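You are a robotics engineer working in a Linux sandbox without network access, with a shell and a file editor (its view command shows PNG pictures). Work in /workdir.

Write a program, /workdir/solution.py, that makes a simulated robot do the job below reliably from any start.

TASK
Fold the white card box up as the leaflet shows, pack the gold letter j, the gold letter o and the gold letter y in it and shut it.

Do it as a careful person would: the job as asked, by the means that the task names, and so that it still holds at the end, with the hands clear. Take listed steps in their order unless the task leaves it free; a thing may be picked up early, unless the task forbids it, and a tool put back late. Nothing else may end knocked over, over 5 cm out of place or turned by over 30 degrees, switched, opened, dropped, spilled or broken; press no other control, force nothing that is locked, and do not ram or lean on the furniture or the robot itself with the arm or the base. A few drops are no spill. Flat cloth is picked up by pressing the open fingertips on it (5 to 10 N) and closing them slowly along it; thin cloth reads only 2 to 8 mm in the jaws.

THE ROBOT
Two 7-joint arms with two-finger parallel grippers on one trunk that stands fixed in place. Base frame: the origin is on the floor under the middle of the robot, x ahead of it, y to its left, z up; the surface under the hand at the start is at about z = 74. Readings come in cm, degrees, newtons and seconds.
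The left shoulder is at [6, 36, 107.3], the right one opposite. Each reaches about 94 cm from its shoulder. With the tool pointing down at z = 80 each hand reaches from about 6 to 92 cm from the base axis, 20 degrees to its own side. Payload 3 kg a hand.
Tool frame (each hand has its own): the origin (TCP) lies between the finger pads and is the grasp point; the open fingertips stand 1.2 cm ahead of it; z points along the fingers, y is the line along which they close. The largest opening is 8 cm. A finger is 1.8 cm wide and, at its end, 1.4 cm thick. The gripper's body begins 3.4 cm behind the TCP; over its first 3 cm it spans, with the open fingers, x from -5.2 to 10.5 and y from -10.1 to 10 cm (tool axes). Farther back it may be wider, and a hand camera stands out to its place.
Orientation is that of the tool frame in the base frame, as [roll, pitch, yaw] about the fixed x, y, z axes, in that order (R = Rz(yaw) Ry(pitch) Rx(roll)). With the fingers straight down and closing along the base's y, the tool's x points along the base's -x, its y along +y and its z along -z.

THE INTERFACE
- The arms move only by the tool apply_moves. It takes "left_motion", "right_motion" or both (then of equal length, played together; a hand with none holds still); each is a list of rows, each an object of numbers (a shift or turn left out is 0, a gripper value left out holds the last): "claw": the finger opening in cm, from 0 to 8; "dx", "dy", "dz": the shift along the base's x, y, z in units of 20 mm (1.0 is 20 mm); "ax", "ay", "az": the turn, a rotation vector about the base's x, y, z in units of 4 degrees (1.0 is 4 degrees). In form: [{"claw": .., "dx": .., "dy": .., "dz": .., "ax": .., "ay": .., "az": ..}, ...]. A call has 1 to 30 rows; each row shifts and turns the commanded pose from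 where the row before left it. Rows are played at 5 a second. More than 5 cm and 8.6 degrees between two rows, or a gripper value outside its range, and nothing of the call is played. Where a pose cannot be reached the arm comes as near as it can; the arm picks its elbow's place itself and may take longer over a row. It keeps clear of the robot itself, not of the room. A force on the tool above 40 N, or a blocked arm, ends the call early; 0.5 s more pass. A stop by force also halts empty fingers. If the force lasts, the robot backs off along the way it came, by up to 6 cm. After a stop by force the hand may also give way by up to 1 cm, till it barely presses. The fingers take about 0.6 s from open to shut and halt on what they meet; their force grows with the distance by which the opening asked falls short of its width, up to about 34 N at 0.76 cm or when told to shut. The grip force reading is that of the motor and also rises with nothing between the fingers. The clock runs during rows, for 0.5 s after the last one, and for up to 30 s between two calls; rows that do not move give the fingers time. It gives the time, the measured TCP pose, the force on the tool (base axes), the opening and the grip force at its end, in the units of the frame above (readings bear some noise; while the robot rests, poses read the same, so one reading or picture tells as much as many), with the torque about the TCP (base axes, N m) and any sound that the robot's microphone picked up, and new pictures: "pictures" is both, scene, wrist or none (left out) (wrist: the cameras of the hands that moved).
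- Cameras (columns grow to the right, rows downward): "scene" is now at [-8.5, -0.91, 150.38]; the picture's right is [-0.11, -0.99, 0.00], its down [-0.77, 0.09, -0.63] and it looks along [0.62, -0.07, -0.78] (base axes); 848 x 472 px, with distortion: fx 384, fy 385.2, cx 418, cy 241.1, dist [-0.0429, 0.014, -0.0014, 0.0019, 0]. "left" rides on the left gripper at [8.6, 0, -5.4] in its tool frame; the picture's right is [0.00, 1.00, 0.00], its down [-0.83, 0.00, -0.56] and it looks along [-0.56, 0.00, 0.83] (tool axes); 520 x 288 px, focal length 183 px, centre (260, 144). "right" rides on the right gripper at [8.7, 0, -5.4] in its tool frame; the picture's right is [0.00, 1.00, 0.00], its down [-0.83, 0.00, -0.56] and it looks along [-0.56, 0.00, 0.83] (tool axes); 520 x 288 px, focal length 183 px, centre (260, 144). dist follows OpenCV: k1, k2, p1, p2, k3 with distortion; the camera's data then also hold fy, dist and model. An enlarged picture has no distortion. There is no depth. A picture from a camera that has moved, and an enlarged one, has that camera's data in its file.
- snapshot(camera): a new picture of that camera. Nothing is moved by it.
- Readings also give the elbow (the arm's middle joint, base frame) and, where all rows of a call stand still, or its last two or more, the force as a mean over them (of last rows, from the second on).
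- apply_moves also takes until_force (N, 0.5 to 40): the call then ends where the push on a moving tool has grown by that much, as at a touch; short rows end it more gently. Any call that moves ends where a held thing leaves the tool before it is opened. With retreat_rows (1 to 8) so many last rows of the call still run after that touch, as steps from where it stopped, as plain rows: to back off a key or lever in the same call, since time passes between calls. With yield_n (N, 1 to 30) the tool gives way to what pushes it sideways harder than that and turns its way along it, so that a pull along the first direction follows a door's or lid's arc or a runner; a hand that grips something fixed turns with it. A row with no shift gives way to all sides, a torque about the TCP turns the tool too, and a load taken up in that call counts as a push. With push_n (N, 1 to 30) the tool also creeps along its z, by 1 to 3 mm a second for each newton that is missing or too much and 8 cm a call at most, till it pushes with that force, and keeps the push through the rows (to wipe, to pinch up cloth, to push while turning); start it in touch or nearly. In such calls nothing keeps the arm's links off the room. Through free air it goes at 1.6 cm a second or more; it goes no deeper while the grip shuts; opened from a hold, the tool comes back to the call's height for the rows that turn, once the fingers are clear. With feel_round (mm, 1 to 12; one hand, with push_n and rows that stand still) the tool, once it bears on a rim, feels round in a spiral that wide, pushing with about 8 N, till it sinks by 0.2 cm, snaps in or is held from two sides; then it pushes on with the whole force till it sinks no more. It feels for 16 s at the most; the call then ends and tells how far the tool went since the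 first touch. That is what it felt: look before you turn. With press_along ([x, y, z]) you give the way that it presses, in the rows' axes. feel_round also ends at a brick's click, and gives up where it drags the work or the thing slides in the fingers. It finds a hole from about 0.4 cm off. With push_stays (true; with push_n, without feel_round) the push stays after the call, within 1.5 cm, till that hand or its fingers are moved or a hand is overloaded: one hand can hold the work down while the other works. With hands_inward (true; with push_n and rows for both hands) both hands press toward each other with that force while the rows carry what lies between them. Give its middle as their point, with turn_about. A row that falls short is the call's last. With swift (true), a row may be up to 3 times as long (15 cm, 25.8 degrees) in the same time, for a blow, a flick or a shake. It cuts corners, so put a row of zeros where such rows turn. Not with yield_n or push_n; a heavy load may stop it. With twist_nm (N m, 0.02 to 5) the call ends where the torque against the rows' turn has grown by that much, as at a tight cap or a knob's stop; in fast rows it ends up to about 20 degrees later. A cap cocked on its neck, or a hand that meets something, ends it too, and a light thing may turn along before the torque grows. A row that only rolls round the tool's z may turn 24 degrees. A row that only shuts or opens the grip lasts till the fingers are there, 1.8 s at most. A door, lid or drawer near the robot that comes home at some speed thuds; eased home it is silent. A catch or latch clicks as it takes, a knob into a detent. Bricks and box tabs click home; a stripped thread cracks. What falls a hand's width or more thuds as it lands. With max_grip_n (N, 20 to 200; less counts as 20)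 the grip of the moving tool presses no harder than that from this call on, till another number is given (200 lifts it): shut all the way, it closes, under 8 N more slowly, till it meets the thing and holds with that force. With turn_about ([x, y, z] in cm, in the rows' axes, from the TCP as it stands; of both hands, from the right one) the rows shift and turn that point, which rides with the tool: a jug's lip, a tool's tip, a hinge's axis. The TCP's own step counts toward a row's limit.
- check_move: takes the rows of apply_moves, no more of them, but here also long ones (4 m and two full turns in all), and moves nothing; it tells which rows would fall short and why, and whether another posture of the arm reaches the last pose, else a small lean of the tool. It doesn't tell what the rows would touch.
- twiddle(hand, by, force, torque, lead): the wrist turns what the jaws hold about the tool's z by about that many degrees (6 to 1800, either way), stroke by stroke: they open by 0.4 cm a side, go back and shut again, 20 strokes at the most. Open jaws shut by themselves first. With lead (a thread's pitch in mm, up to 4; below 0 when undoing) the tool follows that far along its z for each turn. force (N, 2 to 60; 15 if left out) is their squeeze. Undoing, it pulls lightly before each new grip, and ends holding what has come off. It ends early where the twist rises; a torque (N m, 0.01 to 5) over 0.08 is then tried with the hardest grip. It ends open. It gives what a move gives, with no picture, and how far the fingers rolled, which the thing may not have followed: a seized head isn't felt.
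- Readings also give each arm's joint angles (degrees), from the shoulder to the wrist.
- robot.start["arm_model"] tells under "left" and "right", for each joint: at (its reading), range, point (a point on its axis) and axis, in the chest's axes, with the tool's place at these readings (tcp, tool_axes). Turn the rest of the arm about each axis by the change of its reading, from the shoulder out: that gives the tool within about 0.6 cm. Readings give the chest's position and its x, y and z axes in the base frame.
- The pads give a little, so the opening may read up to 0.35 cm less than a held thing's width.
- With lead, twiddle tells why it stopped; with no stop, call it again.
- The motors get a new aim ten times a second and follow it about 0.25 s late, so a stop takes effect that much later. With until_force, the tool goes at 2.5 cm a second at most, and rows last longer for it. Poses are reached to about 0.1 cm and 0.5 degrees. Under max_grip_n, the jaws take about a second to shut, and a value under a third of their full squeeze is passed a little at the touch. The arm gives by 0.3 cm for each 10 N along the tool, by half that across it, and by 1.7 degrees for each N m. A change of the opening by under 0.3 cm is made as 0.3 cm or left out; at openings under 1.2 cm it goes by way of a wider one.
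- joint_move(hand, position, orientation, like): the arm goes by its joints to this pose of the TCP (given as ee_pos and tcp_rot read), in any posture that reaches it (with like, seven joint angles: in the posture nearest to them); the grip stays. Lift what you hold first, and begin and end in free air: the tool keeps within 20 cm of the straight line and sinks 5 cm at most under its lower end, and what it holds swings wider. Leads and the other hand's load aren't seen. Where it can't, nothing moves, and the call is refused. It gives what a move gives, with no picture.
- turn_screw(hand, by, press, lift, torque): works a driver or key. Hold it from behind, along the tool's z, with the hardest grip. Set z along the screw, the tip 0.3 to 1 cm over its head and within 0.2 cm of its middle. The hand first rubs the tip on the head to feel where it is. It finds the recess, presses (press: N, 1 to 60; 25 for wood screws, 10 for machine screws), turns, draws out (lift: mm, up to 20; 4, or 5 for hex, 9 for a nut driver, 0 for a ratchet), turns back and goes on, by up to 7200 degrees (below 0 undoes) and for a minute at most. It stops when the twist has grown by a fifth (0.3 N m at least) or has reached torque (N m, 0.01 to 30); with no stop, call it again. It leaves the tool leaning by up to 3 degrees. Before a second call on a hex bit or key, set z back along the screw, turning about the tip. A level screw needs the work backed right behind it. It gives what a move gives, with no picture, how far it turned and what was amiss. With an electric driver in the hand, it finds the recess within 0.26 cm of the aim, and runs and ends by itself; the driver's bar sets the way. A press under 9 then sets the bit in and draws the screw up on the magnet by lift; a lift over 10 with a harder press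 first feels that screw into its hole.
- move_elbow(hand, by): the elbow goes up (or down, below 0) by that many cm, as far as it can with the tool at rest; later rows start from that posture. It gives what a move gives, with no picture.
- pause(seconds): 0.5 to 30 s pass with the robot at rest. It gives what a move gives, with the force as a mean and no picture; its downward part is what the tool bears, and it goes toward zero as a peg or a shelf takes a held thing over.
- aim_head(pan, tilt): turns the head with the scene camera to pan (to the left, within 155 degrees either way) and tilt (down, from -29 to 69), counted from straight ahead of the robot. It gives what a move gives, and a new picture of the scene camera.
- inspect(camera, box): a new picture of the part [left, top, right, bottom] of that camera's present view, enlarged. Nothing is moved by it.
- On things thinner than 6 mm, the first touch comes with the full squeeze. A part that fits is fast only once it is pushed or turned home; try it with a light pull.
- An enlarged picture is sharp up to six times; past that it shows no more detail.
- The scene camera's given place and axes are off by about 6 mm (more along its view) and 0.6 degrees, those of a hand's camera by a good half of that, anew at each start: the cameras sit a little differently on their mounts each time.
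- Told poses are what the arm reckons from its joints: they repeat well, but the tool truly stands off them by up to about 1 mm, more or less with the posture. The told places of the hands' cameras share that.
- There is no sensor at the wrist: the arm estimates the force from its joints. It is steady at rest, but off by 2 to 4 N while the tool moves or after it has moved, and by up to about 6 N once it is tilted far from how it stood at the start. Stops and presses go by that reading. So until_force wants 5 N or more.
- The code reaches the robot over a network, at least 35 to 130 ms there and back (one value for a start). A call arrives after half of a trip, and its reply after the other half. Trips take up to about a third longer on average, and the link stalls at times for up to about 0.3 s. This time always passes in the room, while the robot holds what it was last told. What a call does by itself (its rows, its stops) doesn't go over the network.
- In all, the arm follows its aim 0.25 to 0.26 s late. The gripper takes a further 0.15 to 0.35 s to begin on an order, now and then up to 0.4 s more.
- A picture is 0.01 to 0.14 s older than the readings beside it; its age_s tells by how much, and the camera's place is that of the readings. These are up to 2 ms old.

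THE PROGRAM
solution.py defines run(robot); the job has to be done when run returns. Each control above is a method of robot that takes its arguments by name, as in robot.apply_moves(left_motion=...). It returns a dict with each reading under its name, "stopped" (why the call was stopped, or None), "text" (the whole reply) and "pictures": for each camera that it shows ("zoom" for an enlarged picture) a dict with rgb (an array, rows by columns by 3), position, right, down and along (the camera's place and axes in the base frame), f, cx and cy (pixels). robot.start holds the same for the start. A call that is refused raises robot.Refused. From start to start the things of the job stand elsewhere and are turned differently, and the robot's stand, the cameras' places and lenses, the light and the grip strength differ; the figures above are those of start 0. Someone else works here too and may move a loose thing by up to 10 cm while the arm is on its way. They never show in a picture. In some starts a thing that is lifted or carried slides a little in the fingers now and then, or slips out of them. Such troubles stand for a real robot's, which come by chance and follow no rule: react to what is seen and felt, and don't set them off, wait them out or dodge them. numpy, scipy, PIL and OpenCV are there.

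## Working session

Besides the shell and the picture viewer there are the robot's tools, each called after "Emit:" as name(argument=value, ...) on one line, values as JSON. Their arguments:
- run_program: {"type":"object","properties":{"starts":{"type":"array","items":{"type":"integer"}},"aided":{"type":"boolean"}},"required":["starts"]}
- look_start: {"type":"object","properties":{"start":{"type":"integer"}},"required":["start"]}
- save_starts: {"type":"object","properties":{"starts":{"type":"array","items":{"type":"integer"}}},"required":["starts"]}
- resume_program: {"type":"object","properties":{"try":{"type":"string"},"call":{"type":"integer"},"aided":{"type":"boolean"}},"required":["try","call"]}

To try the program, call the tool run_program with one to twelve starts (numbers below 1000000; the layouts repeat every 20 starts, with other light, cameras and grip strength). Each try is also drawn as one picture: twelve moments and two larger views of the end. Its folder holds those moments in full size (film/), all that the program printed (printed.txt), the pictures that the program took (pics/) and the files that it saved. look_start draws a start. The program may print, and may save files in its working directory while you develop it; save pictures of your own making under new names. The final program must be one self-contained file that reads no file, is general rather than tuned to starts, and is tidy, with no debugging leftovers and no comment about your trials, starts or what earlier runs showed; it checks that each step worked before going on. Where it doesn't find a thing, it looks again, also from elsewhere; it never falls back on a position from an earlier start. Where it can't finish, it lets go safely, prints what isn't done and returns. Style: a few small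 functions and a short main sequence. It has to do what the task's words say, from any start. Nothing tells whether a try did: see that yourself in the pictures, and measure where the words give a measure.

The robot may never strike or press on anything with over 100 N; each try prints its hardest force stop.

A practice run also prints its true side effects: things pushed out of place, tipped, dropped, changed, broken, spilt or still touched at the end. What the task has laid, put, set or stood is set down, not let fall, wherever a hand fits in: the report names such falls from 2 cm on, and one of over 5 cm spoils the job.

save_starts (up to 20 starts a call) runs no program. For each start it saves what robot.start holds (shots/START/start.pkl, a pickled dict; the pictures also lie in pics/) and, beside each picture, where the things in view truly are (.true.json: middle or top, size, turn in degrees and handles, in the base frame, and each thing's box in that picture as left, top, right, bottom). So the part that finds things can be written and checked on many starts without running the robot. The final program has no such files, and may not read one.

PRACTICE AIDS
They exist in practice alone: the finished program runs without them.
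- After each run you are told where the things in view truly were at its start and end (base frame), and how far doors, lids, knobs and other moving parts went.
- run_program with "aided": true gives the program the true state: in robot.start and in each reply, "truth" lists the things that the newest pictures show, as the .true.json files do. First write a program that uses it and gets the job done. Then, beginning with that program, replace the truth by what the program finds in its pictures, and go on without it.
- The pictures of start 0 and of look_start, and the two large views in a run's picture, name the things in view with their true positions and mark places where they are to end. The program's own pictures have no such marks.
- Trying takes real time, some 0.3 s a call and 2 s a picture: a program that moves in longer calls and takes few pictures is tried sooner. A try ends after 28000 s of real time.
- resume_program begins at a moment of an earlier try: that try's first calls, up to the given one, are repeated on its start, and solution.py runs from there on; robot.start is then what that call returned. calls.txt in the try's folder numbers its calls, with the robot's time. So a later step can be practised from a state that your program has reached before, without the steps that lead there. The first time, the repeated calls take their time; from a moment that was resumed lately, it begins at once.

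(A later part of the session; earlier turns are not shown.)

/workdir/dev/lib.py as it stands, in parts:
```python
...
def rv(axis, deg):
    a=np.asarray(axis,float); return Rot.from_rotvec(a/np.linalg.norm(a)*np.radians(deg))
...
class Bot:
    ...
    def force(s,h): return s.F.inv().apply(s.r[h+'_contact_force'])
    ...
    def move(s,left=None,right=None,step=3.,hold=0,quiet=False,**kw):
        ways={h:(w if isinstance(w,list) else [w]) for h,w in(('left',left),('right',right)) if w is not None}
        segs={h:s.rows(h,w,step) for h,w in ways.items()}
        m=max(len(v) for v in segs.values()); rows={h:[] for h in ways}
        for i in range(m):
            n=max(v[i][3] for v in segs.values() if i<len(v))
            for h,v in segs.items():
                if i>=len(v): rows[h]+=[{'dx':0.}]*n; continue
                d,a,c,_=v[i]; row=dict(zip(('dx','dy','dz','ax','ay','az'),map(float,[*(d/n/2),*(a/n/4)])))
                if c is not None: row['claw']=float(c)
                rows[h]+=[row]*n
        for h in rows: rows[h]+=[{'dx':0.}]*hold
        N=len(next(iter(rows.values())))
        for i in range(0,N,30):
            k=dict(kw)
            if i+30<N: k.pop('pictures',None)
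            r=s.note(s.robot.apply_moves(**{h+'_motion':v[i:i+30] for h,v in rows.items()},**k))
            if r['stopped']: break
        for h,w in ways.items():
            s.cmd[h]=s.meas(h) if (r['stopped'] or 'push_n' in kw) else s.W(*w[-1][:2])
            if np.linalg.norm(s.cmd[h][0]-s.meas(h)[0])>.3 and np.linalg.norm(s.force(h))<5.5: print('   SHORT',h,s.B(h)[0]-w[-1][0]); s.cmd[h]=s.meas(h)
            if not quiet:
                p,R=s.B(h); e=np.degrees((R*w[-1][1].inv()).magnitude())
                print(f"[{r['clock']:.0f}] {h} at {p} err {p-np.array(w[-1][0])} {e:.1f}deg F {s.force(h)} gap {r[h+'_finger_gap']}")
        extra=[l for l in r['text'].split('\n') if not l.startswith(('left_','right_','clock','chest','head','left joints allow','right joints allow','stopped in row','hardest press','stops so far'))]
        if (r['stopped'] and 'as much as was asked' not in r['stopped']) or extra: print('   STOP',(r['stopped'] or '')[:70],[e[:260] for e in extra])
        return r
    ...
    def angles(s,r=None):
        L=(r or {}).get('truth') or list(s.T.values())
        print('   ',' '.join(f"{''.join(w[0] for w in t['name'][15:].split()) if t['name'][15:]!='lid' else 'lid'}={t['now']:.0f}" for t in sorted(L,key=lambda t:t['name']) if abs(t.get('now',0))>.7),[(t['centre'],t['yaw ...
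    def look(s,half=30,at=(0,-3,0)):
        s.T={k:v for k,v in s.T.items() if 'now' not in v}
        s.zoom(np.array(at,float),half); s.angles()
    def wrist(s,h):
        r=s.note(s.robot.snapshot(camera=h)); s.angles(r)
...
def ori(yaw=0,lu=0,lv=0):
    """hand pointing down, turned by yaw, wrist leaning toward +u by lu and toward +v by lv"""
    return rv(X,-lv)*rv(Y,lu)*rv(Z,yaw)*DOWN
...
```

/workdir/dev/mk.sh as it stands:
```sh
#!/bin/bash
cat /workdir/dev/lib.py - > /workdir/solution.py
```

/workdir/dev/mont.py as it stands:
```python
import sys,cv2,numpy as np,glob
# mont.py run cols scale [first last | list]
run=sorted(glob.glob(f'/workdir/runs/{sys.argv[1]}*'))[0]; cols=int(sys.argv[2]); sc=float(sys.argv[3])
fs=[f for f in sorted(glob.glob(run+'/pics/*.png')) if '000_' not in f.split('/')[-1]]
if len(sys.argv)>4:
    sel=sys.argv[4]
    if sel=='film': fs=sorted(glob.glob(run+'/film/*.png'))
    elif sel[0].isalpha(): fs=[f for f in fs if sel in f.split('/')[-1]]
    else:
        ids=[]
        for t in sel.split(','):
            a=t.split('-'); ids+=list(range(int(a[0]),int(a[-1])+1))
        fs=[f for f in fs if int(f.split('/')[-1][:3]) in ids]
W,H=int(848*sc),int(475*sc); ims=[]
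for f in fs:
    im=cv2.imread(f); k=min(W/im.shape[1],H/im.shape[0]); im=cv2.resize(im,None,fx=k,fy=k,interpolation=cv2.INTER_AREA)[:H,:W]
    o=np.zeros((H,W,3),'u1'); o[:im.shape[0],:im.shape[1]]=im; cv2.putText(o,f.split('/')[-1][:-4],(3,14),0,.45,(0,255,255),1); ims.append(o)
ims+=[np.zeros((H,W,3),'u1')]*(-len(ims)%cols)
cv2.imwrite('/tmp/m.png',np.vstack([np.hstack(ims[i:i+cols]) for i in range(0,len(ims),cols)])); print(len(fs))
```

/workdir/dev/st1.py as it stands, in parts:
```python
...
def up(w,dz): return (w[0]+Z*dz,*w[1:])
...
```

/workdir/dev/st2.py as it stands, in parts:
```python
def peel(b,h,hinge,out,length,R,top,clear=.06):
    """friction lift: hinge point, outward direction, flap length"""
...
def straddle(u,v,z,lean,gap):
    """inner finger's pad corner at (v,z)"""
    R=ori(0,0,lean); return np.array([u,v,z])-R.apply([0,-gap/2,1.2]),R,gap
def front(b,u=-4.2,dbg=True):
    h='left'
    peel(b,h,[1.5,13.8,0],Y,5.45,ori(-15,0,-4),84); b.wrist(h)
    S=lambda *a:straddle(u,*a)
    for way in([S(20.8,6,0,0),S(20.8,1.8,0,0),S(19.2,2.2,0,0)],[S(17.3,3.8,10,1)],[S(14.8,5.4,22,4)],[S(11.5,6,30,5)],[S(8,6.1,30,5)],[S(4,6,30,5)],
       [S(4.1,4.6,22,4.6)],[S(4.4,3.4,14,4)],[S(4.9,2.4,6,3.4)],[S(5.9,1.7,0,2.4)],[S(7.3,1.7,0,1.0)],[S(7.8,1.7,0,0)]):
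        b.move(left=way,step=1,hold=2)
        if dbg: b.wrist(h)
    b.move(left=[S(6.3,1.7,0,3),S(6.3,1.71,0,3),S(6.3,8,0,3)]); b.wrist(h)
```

Emit:
resume_program(try="041_start0", call=81, aided=true)

```text
start 0: the program ran to its end; ended at 203 s after 36 calls; force stops 0; side effects: letter box left side is still touched; picture: runs/042_start0/film.png
truly, at the start (base frame, cm): white card box middle [56.5, -11.9, 75.3], turned 177.0 degrees; gold letter j middle [72.7, 12.4, 76.0], turned -86.0 degrees; white card box inside top [56.5, -12.1, 75.5], turned 177.0 degrees; gold letter o middle [58.1, 14.6, 76.0], turned -97.0 degrees; gold letter y middle [49.2, 15.1, 76.0], turned -148.0 degrees; white card box right side middle [45.2, -11.4, 75.3], turned to -0.0 degrees (shut 90.0, open 0.0); white card box right back ear middle [44.7, -22.1, 75.3], turned to 0.0 degrees (shut 90.0, open 0.0); white card box back wall middle [56.0, -22.7, 75.3], turned to -0.0 degrees (shut 90.0, open 0.0); red t-shirt middle [76.0, 37.5, 77.6], its own corners (two of the hem, then the upper outer ends) [[75.6, 45.4, 74.5], [76.4, 38.2, 74.5], [66.2, 32.6, 74.5], [83.7, 43.0, 74.5]], the middle of its top edge [73.7, 29.1, 74.9], 20% lying open; shirt basket middle [75.1, 37.8, 78.0], turned -180.0 degrees; white card box right front ear middle [45.7, -0.6, 75.3], turned to -0.0 degrees (shut 90.0, open 0.0); white card box right lid wing middle [45.3, -32.9, 75.3], turned to 0.0 degrees (shut 90.0, open 0.0); white card box front wall middle [57.0, -1.1, 75.3], turned to -0.0 degrees (shut 90.0, open 0.0); white card box lid middle [55.5, -33.0, 75.3], turned to 0.0 degrees (shut 90.0, open 0.0); white card box left side middle [67.8, -12.5, 75.3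], turned to -0.0 degrees (shut 90.0, open 0.0); packing board middle [67.2, -15.1, 74.6], turned -93.0 degrees
truly, at the end (base frame, cm): white card box middle [54.4, -11.5, 75.3], turned 176.0 degrees; gold letter j middle [72.7, 12.4, 76.0], turned -86.0 degrees; white card box inside top [54.4, -11.6, 75.5], turned 176.0 degrees; gold letter o middle [58.1, 14.5, 76.0], turned -97.0 degrees; gold letter y middle [49.2, 15.1, 76.0], turned -148.0 degrees; white card box left side middle [63.0, -12.1, 78.0], turned to 90.1 degrees (shut 90.0, open 0.0); white card box left back ear middle [59.6, -20.7, 78.0], turned to 70.5 degrees (shut 90.0, open 0.0); white card box right front ear middle [47.9, -2.3, 78.9], turned to 73.5 degrees (shut 90.0, open 0.0); packing board middle [67.2, -15.1, 74.6], turned -93.0 degrees; white card box inner wall middle [55.3, 1.5, 78.7], turned to 10.2 degrees (shut 90.0, open 0.0); white card box front wall middle [55.1, -0.7, 75.4], turned to 1.2 degrees (shut 90.0, open 0.0); white card box right side middle [44.7, -10.8, 77.8], turned to 66.9 degrees (shut 90.0, open 0.0); white card box wall top middle [55.3, 2.0, 75.8], turned to 88.0 degrees (shut 90.0, open 0.0); white card box back wall middle [53.6, -22.3, 75.3], turned to 0.2 degrees (shut 90.0, open 0.0); white card box left front ear middle [60.8, -3.2, 78.0], turned to 72.7 degrees (shut 90.0, open 0.0); white card box right back ear middle [46.7, -19.6, 78.9], turned to 73.6 degrees (shut 90.0, open 0.0)
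truly, parts that move: white card box right side turns from 90 (shut) to 0 (open) degrees: -0 at the start, -0 to 90.6 on the way, 66.9 at the end; white card box right back ear turns from 90 (shut) to 0 (open) degrees: 0 at the start, -0.8 to 141.1 on the way, 73.6 at the end; white card box back wall turns from 90 (shut) to 0 (open) degrees: -0 at the start, -0 to 0.2 on the way, 0.2 at the end; white card box right front ear turns from 90 (shut) to 0 (open) degrees: -0 at the start, -0.8 to 140.3 on the way, 73.5 at the end; white card box right lid wing turns from 90 (shut) to 0 (open) degrees: 0 at the start, 0 to 0 on the way, 0 at the end; white card box front wall turns from 90 (shut) to 0 (open) degrees: -0 at the start, -0.2 to 12.4 on the way, 1.2 at the end; white card box lid turns from 90 (shut) to 0 (open) degrees: 0 at the start, -0.2 to 0 on the way, -0 at the end; white card box left side turns from 90 (shut) to 0 (open) degrees: -0 at the start, -0 to 90.6 on the way, 90.1 at the end
3.54] err [-0.11  0.17  0.14] 0.2deg F [-4.11  6.77  4.  ] gap 0.0
    iw=6 lbe=70 lfe=73 ls=90 rbe=74 rfe=73 wt=32 [([54.4, -11.9, 75.3], 177.0, 0)]
[184] left at [-4.23 18.    4.96] err [-0.03 -0.    0.07] 0.3deg F [ 0.36  2.33 -0.7 ] gap 0.98
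    fw=4 iw=11 lbe=70 lfe=73 ls=90 rbe=74 rfe=73 wt=48 [([54.4, -11.9, 75.3], 177.0, 0)]
[186] left at [-4.27 17.12  5.77] err [-0.07  0.01  0.01] 0.5deg F [-2.19  1.47 -0.6 ] gap 3.95
    fw=12 iw=14 lbe=70 lfe=73 ls=89 rbe=74 rfe=73 wt=62 [([54.3, -11.9, 75.3], 177.0, 0)]
[187] left at [-4.29 14.29  5.84] err [-0.09  0.03  0.05] 0.3deg F [-1.39  1.52  1.7 ] gap 5.03
    fw=8 iw=14 lbe=70 lfe=73 ls=90 rbe=74 rfe=73 rs=72 wt=93 [([54.3, -12.0, 75.3], 178.0, 0)]
[189] left at [-4.25 10.82  6.03] err [-0.05  0.05  0.14] 0.1deg F [-1.33  3.83  1.6 ] gap 5.07
    fw=2 iw=12 lbe=70 lfe=73 ls=90 rbe=74 rfe=73 rs=72 wt=94 [([54.3, -12.0, 75.3], 178.0, 0)]
[191] left at [-4.3   6.78  5.86] err [-0.1   0.01  0.07] 0.1deg F [-0.1  3.3  2. ] gap 5.07
    fw=6 iw=12 lbe=70 lfe=89 ls=90 rbe=74 rfe=89 rs=72 wt=134 [([54.3, -12.0, 75.3], 178.0, 0)]
[193] left at [-4.3   6.67  4.97] err [-0.1  -0.02  0.12] 0.3deg F [-1.39  1.42  2.  ] gap 4.58
    iw=13 lbe=70 lfe=89 ls=90 rbe=74 rfe=89 rs=72 wt=140 [([54.3, -12.0, 75.3], 178.0, 0)]
[194] left at [-4.3   6.67  4.19] err [-0.1   0.04  0.11] 0.3deg F [-2.7  -0.06  2.3 ] gap 3.97
    iw=12 lbe=70 lfe=93 ls=90 rbe=74 rfe=92 rs=72 wt=145 [([54.3, -12.0, 75.3], 178.0, 0)]
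[195] left at [-4.26  6.7   3.53] err [-0.06 -0.02  0.11] 0.3deg F [-1.82 -1.41  2.5 ] gap 3.37
    iw=12 lbe=70 lfe=96 ls=90 rbe=74 rfe=95 rs=72 wt=149 [([54.3, -11.9, 75.3], 178.0, 0)]
[197] left at [-4.27  7.09  2.96] err [-0.07 -0.01  0.06] 0.4deg F [-0.56 -0.73  2.1 ] gap 2.36
    iw=12 lbe=70 lfe=99 ls=90 rbe=74 rfe=98 rs=71 wt=153 [([54.3, -11.9, 75.3], 178.0, 0)]
[198] left at [-4.24  7.54  3.08] err [-0.04 -0.26  0.18] 0.5deg F [ 0.27 -7.9   3.6 ] gap 1.21
    iw=14 lbe=70 lfe=98 ls=90 rbe=74 rfe=97 rs=70 wt=151 [([54.3, -11.7, 75.3], 177.0, 0)]
[200] left at [-4.28  7.4   3.32] err [-0.08 -0.4   0.42] 1.0deg F [ 0.06 -9.41  9.5 ] gap 0.35
    iw=26 lbe=70 lfe=97 ls=90 rbe=74 rfe=95 rs=68 wt=139 [([54.3, -11.6, 75.3], 177.0, 0)]
[203] left at [-4.28  7.81  9.18] err [-0.08  0.01 -0.02] 0.4deg F [-1.47 -0.59 -1.4 ] gap 2.98
    fw=1 iw=10 lbe=70 lfe=73 ls=90 rbe=74 rfe=74 rs=67 wt=88 [([54.4, -11.5, 75.3], 176.0, 0)]
    fw=1 iw=10 lbe=70 lfe=73 ls=90 rbe=74 rfe=74 rs=67 wt=88 [([54.4, -11.5, 75.3], 176.0, 0)]
```

```bash
cd /workdir; head -8 runs/042_start0/printed.txt; python3 - <<'E'
import json,glob
T={}
for f in glob.glob('shots/*/pics/*.true.json'):
    for t in json.load(open(f))['things']:
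        if 'now' in t: T[t['name']]=t
for k in('white card box wall top','white card box inner wall','white card box front wall'): print({a:b for a,b in T[k].items() if a not in('box',)})
E
python3 dev/mont.py 042 4 0.42
```

```text
board 0.06 edge -0.08
[178] left at [ 1.46 15.71  6.76] err [-0.04 -0.    0.18] 0.4deg F [-1.02  3.65  2.4 ] gap 0.0
    iw=19 lbe=70 lfe=73 ls=90 rbe=74 rfe=73 wt=65 [([54.3, -11.9, 75.3], 177.0, 0)]
    iw=5 lbe=70 lfe=73 ls=90 rbe=74 rfe=73 wt=30 [([54.4, -11.9, 75.3], 177.0, 0)]
[183] left at [-4.31 19.37  3.54] err [-0.11  0.17  0.14] 0.2deg F [-4.11  6.77  4.  ] gap 0.0
    iw=6 lbe=70 lfe=73 ls=90 rbe=74 rfe=73 wt=32 [([54.4, -11.9, 75.3], 177.0, 0)]
[184] left at [-4.23 18.    4.96] err [-0.03 -0.    0.07] 0.3deg F [ 0.36  2.33 -0.7 ] gap 0.98
    fw=4 iw=11 lbe=70 lfe=73 ls=90 rbe=74 rfe=73 wt=48 [([54.4, -11.9, 75.3], 177.0, 0)]
{'name': 'white card box wall top', 'centre': [52.8, 3.3, 75.3], 'moves': 'turns', 'axis': [1.0, 0.07, 0.0], 'pivot': [52.8, 3.0, 75.3], 'now': -0.0, 'shut_open': [90.0, 0.0]}
{'name': 'white card box inner wall', 'centre': [57.4, 14.8, 75.3], 'handles': [[57.5, 16.6, 75.3]], 'moves': 'turns', 'axis': [1.0, -0.01, 0.0], 'pivot': [57.4, 12.2, 75.3], 'now': -0.0, 'shut_open': [90.0, 0.0]}
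{'name': 'white card box front wall', 'centre': [53.0, 0.3, 75.3], 'moves': 'turns', 'axis': [1.0, 0.07, 0.0], 'pivot': [53.2, -2.3, 75.3], 'now': -0.0, 'shut_open': [90.0, 0.0]}
17
```

View /tmp/m.png

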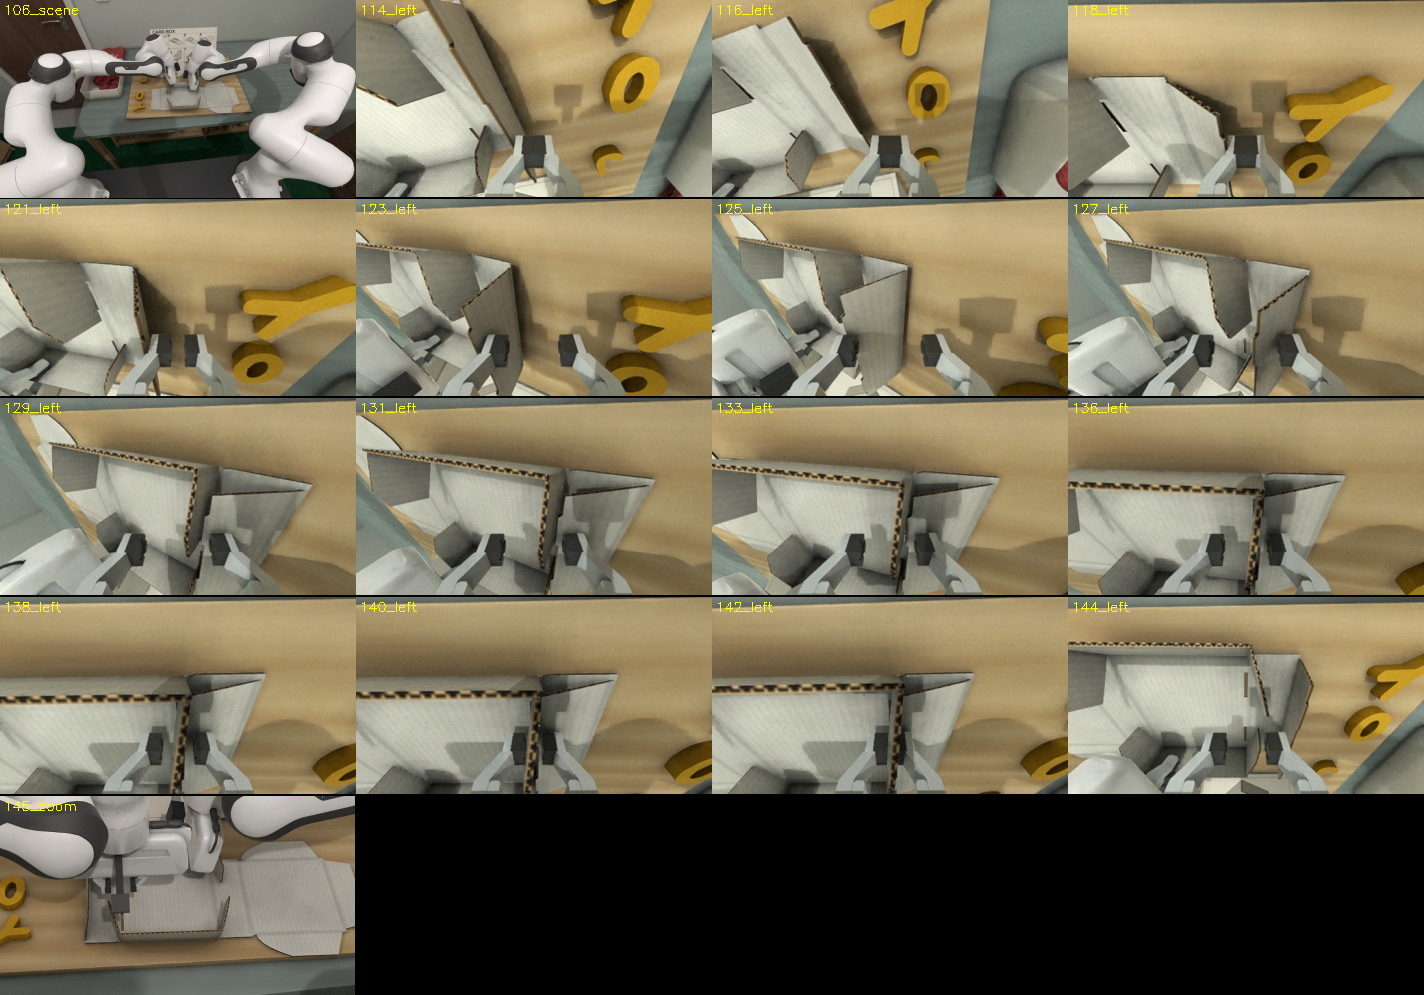

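```bash
cd /workdir
python3 - <<'E'
s=open('dev/st2.py').read()
s=s[:s.index("def front(")]+'''def front(b,u=-4.2,dbg=True):
    h='left'
    peel(b,h,[1.5,13.8,0],Y,5.45,ori(-15,0,-4),84); b.wrist(h)
    R=ori(0); T=lambda v,z,g:(np.array([0,v,z]),R,g)
    C=lambda a,g=0:T(8.15+5.31*np.cos(np.radians(a)),4.3+5.31*np.sin(np.radians(a)),g)
    for way in([T(17.6,8,4),T(17.6,3.4,4),T(16.6,3.4,4),T(14.8,5,4),T(12.4,5,4)],[T(12.4,4.3,4),C(0,1.5),C(0)],[C(a) for a in(10,20,30)],[C(a) for a in(45,60)],[C(a) for a in(75,92)],
       [C(75),C(60),C(48)],[C(48,3),up(C(48,3),.01),up(C(48,3),5)]):
        b.move(left=way,step=1,hold=3)
        if dbg: b.wrist(h)
    S=lambda *a:straddle(u,*a)
    for way in([S(15,11,35,4.5),S(15,6,35,4.5)],[S(10.5,6,35,4.5)],[S(8.5,6,35,4.5)],[S(6.5,6,35,4.5)],[S(4.6,6,35,4.5)],
       [S(4.4,4.6,24,4.3)],[S(4.5,3.4,14,3.9)],[S(5,2.4,6,3.3)],[S(5.9,1.7,0,2.4)],[S(7.3,1.7,0,1.0)],[S(7.8,1.7,0,0)]):
        b.move(left=way,step=1,hold=2)
        if dbg: b.wrist(h)
    b.move(left=[S(6.3,1.7,0,3),S(6.3,1.71,0,3),S(6.3,8,0,3)]); b.wrist(h)
'''
open('dev/st2.py','w').write(s)
s=open('dev/lib.py').read()
s=s.replace("""print(f"[{r['clock']:.0f}] {h} at {p} err {p-np.array(w[-1][0])} {e:.1f}deg F {s.force(h)} gap {r[h+'_finger_gap']}")""","""f=lambda a,n:' '.join('%.*f'%(n,x) for x in a); print(f"{h[0]} {f(p,1)} e {f(p-np.array(w[-1][0]),1)} F {f(s.force(h),0)} g{r[h+'_finger_gap']:.2f}",*(['%.0fdeg'%e] if e>1.5 else []),r.get('sound') or '')""")
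s=s.replace("""[(t['centre'],t['yaw'],t['tilt']) for t in L if t['name']=='white card box'])""","""*['@%.1f,%.1f,%.0f'%(*s.F.inv().apply(np.array(t['centre'])-s.O)[:2],(t['yaw']-s.F.as_rotvec(degrees=True)[2]+90)%180-90)+(' tilt%d'%t['tilt'] if t['tilt'] else '') for t in L if t['name']=='white card box'])""")
open('dev/lib.py','w').write(s)
E
cat dev/st1.py dev/st2.py - <<'E' | dev/mk.sh
def run(robot):
    b=Bot(robot); b.O=np.array([54.3,-11.8,75.2]); b.F=rv(Z,-3)
    front(b); b.look()
E
```

```text
(no output)
```

Emit:
resume_program(try="041_start0", call=81, aided=true)

```text
start 0: the program ran to its end; ended at 218 s after 48 calls; force stops 5, the hardest at 56 N; side effects: letter box inner is still touched; letter box left side is still touched; picture: runs/043_start0/film.png
truly, at the start (base frame, cm): white card box middle [56.5, -11.9, 75.3], turned 177.0 degrees; gold letter j middle [72.7, 12.4, 76.0], turned -86.0 degrees; white card box inside top [56.5, -12.1, 75.5], turned 177.0 degrees; gold letter o middle [58.1, 14.6, 76.0], turned -97.0 degrees; gold letter y middle [49.2, 15.1, 76.0], turned -148.0 degrees; white card box right side middle [45.2, -11.4, 75.3], turned to -0.0 degrees (shut 90.0, open 0.0); white card box right back ear middle [44.7, -22.1, 75.3], turned to 0.0 degrees (shut 90.0, open 0.0); white card box back wall middle [56.0, -22.7, 75.3], turned to -0.0 degrees (shut 90.0, open 0.0); red t-shirt middle [76.0, 37.5, 77.6], its own corners (two of the hem, then the upper outer ends) [[75.6, 45.4, 74.5], [76.4, 38.2, 74.5], [66.2, 32.6, 74.5], [83.7, 43.0, 74.5]], the middle of its top edge [73.7, 29.1, 74.9], 20% lying open; shirt basket middle [75.1, 37.8, 78.0], turned -180.0 degrees; white card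 box right front ear middle [45.7, -0.6, 75.3], turned to -0.0 degrees (shut 90.0, open 0.0); white card box right lid wing middle [45.3, -32.9, 75.3], turned to 0.0 degrees (shut 90.0, open 0.0); white card box front wall middle [57.0, -1.1, 75.3], turned to -0.0 degrees (shut 90.0, open 0.0); white card box lid middle [55.5, -33.0, 75.3], turned to 0.0 degrees (shut 90.0, open 0.0); white card box left side middle [67.8, -12.5, 75.3], turned to -0.0 degrees (shut 90.0, open 0.0); packing board middle [67.2, -15.1, 74.6], turned -93.0 degrees
truly, at the end (base frame, cm): white card box middle [54.6, -12.5, 75.3], turned 178.0 degrees; gold letter j middle [72.7, 12.4, 76.0], turned -86.0 degrees; white card box inside top [54.6, -12.7, 75.5], turned 178.0 degrees; gold letter o middle [58.1, 14.5, 76.0], turned -97.0 degrees; gold letter y middle [49.2, 15.1, 76.0], turned -148.0 degrees; white card box left side middle [63.3, -12.9, 78.0], turned to 90.4 degrees (shut 90.0, open 0.0); white card box inner wall middle [55.0, -4.2, 81.7], turned to 36.0 degrees (shut 90.0, open 0.0); white card box left back ear middle [60.2, -21.6, 78.0], turned to 70.3 degrees (shut 90.0, open 0.0); white card box right front ear middle [48.4, -3.9, 78.7], turned to 78.4 degrees (shut 90.0, open 0.0); white card box wall top middle [55.1, -1.7, 80.2], turned to 57.8 degrees (shut 90.0, open 0.0); packing board middle [67.2, -15.1, 74.6], turned -93.0 degrees; white card box front wall middle [55.0, -3.0, 77.6], turned to 58.1 degrees (shut 90.0, open 0.0); white card box back wall middle [54.2, -23.4, 75.3], turned to 0.0 degrees (shut 90.0, open 0.0); white card box right side middle [45.3, -12.2, 77.9], turned to 74.5 degrees (shut 90.0, open 0.0); white card box left front ear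 middle [60.6, -4.8, 78.0], turned to 88.0 degrees (shut 90.0, open 0.0); white card box right back ear middle [47.7, -20.9, 78.7], turned to 73.3 degrees (shut 90.0, open 0.0)
truly, parts that move: white card box right side turns from 90 (shut) to 0 (open) degrees: -0 at the start, -0 to 91.5 on the way, 74.5 at the end; white card box right back ear turns from 90 (shut) to 0 (open) degrees: 0 at the start, 0 to 73.7 on the way, 73.3 at the end; white card box back wall turns from 90 (shut) to 0 (open) degrees: -0 at the start, -0 to 1 on the way, 0 at the end; white card box right front ear turns from 90 (shut) to 0 (open) degrees: -0 at the start, -0 to 128 on the way, 78.4 at the end; white card box right lid wing turns from 90 (shut) to 0 (open) degrees: 0 at the start, 0 to 0 on the way, 0 at the end; white card box front wall turns from 90 (shut) to 0 (open) degrees: -0 at the start, -0.2 to 91.2 on the way, 58.1 at the end; white card box lid turns from 90 (shut) to 0 (open) degrees: 0 at the start, 0 to 0 on the way, 0 at the end; white card box left side turns from 90 (shut) to 0 (open) degrees: -0 at the start, -0 to 90.9 on the way, 90.4 at the end
e=70 lfe=75 ls=86 rbe=74 rfe=73 rs=72 wt=56 @0.0,-0.1,0 tilt1
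l 0.0 10.8 8.8 e 0.0 -0.0 -0.1 F -1 2 -7 g0.28 
    fw=60 iw=4 lbe=70 lfe=88 ls=91 rbe=74 rfe=77 rs=70 wt=27 @0.1,-0.1,0 tilt1
l 0.1 8.0 9.5 e 0.1 0.0 -0.1 F -0 3 -5 g0.28 
    fw=89 iw=-7 lbe=70 lfe=90 ls=91 rbe=74 rfe=90 rs=68 wt=9 @0.0,-0.1,0 tilt1
l 0.0 11.5 8.3 e 0.0 -0.2 0.0 F -0 -2 -3 g0.28 
    fw=52 iw=3 lbe=70 lfe=88 ls=91 rbe=74 rfe=74 rs=68 wt=34 @0.1,0.0,0
l 0.0 11.6 13.2 e 0.0 -0.1 -0.0 F -2 0 -0 g2.97 
    fw=43 iw=2 lbe=70 lfe=87 ls=90 rbe=74 rfe=74 wt=32 @0.1,0.0,0
l -4.2 17.6 5.7 e -0.0 0.0 -0.0 F -2 0 2 g4.47 
    fw=43 iw=2 lbe=70 lfe=87 ls=90 rbe=74 rfe=74 wt=32 @0.1,0.0,0
l -4.2 13.0 5.8 e 0.0 0.0 0.1 F -1 1 3 g4.48 
    fw=67 iw=3 lbe=70 lfe=88 ls=90 rbe=74 rfe=79 rs=67 wt=50 @0.1,0.0,0
l -4.2 11.0 5.7 e -0.0 -0.0 0.1 F -2 1 4 g4.48 
    fw=83 iw=4 lbe=70 lfe=89 ls=90 rbe=74 rfe=97 rs=67 wt=53 @0.1,0.0,0
l -4.2 9.3 5.8 e 0.0 0.2 0.1 F -4 10 5 g4.40 
    fw=91 iw=2 lbe=70 lfe=103 ls=90 rbe=74 rfe=112 rs=69 wt=56 @0.1,-0.4,1
l -4.1 7.2 5.9 e 0.1 0.1 0.2 F -2 7 7 g4.46 
    fw=91 iw=8 lbe=70 lfe=108 ls=90 rbe=74 rfe=121 rs=78 wt=69 @0.0,-0.5,2
l -4.1 6.8 5.6 e 0.1 -0.0 0.7 F -3 5 19 g4.21 
    fw=91 iw=10 lbe=70 lfe=108 ls=90 rbe=74 rfe=128 rs=92 wt=84 @0.0,-0.5,2
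l -4.0 6.6 6.1 e 0.2 -0.1 2.0 F -2 0 7 g3.97 5deg 
   STOP stopped in row 3 (left hand): the force on the tool passed its limit a []
    fw=90 iw=9 lbe=70 lfe=90 ls=90 rbe=74 rfe=115 rs=89 wt=84 @0.1,-0.4,1
l -3.8 6.4 6.2 e 0.4 -0.4 2.7 F -4 1 7 g3.44 7deg 
   STOP stopped in row 4 (left hand): the force on the tool passed its limit a []
    fw=90 iw=11 lbe=70 lfe=90 ls=90 rbe=74 rfe=113 rs=91 wt=85 @0.2,-0.5,1
l -3.8 6.3 5.9 e 0.4 -0.8 3.0 F -0 0 -1 g3.31 7deg 
   STOP stopped in row 4 (left hand): the force on the tool passed its limit a []
    fw=89 iw=47 lbe=70 lfe=90 ls=90 rbe=74 rfe=94 rs=86 wt=64 @0.3,-0.7,1
l -3.9 6.8 5.1 e 0.3 -1.0 2.2 F -1 1 0 g1.43 2deg 
   STOP stopped in row 5 (left hand): the force on the tool passed its limit a []
    fw=89 iw=63 lbe=70 lfe=90 ls=90 rbe=74 rfe=90 rs=90 wt=96 @0.3,-0.8,1
l -3.9 6.9 5.2 e 0.3 -0.9 2.3 F -2 -0 3 g1.36 3deg 
   STOP stopped in row 4 (left hand): the force on the tool passed its limit a []
    fw=89 iw=66 lbe=70 lfe=90 ls=90 rbe=74 rfe=90 rs=90 wt=94 @0.3,-0.8,1
l -4.3 7.8 9.2 e -0.1 0.0 -0.0 F -1 -1 -0 g2.96 
    fw=58 iw=36 lbe=70 lfe=88 ls=90 rbe=73 rfe=78 rs=74 wt=58 @0.3,-0.7,1
    fw=58 iw=36 lbe=70 lfe=88 ls=90 rbe=73 rfe=78 rs=74 wt=58 @0.3,-0.7,1
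```

```bash
cd /workdir; ls dev; ls runs | tail -5
```

```text
coll.py
fake.py
kin.py
lay.py
lib.py
mk.sh
mont.py
st1.py
st2.py
st_sides.py
039_start0
040_start0
041_start0
042_start0
043_start0
```

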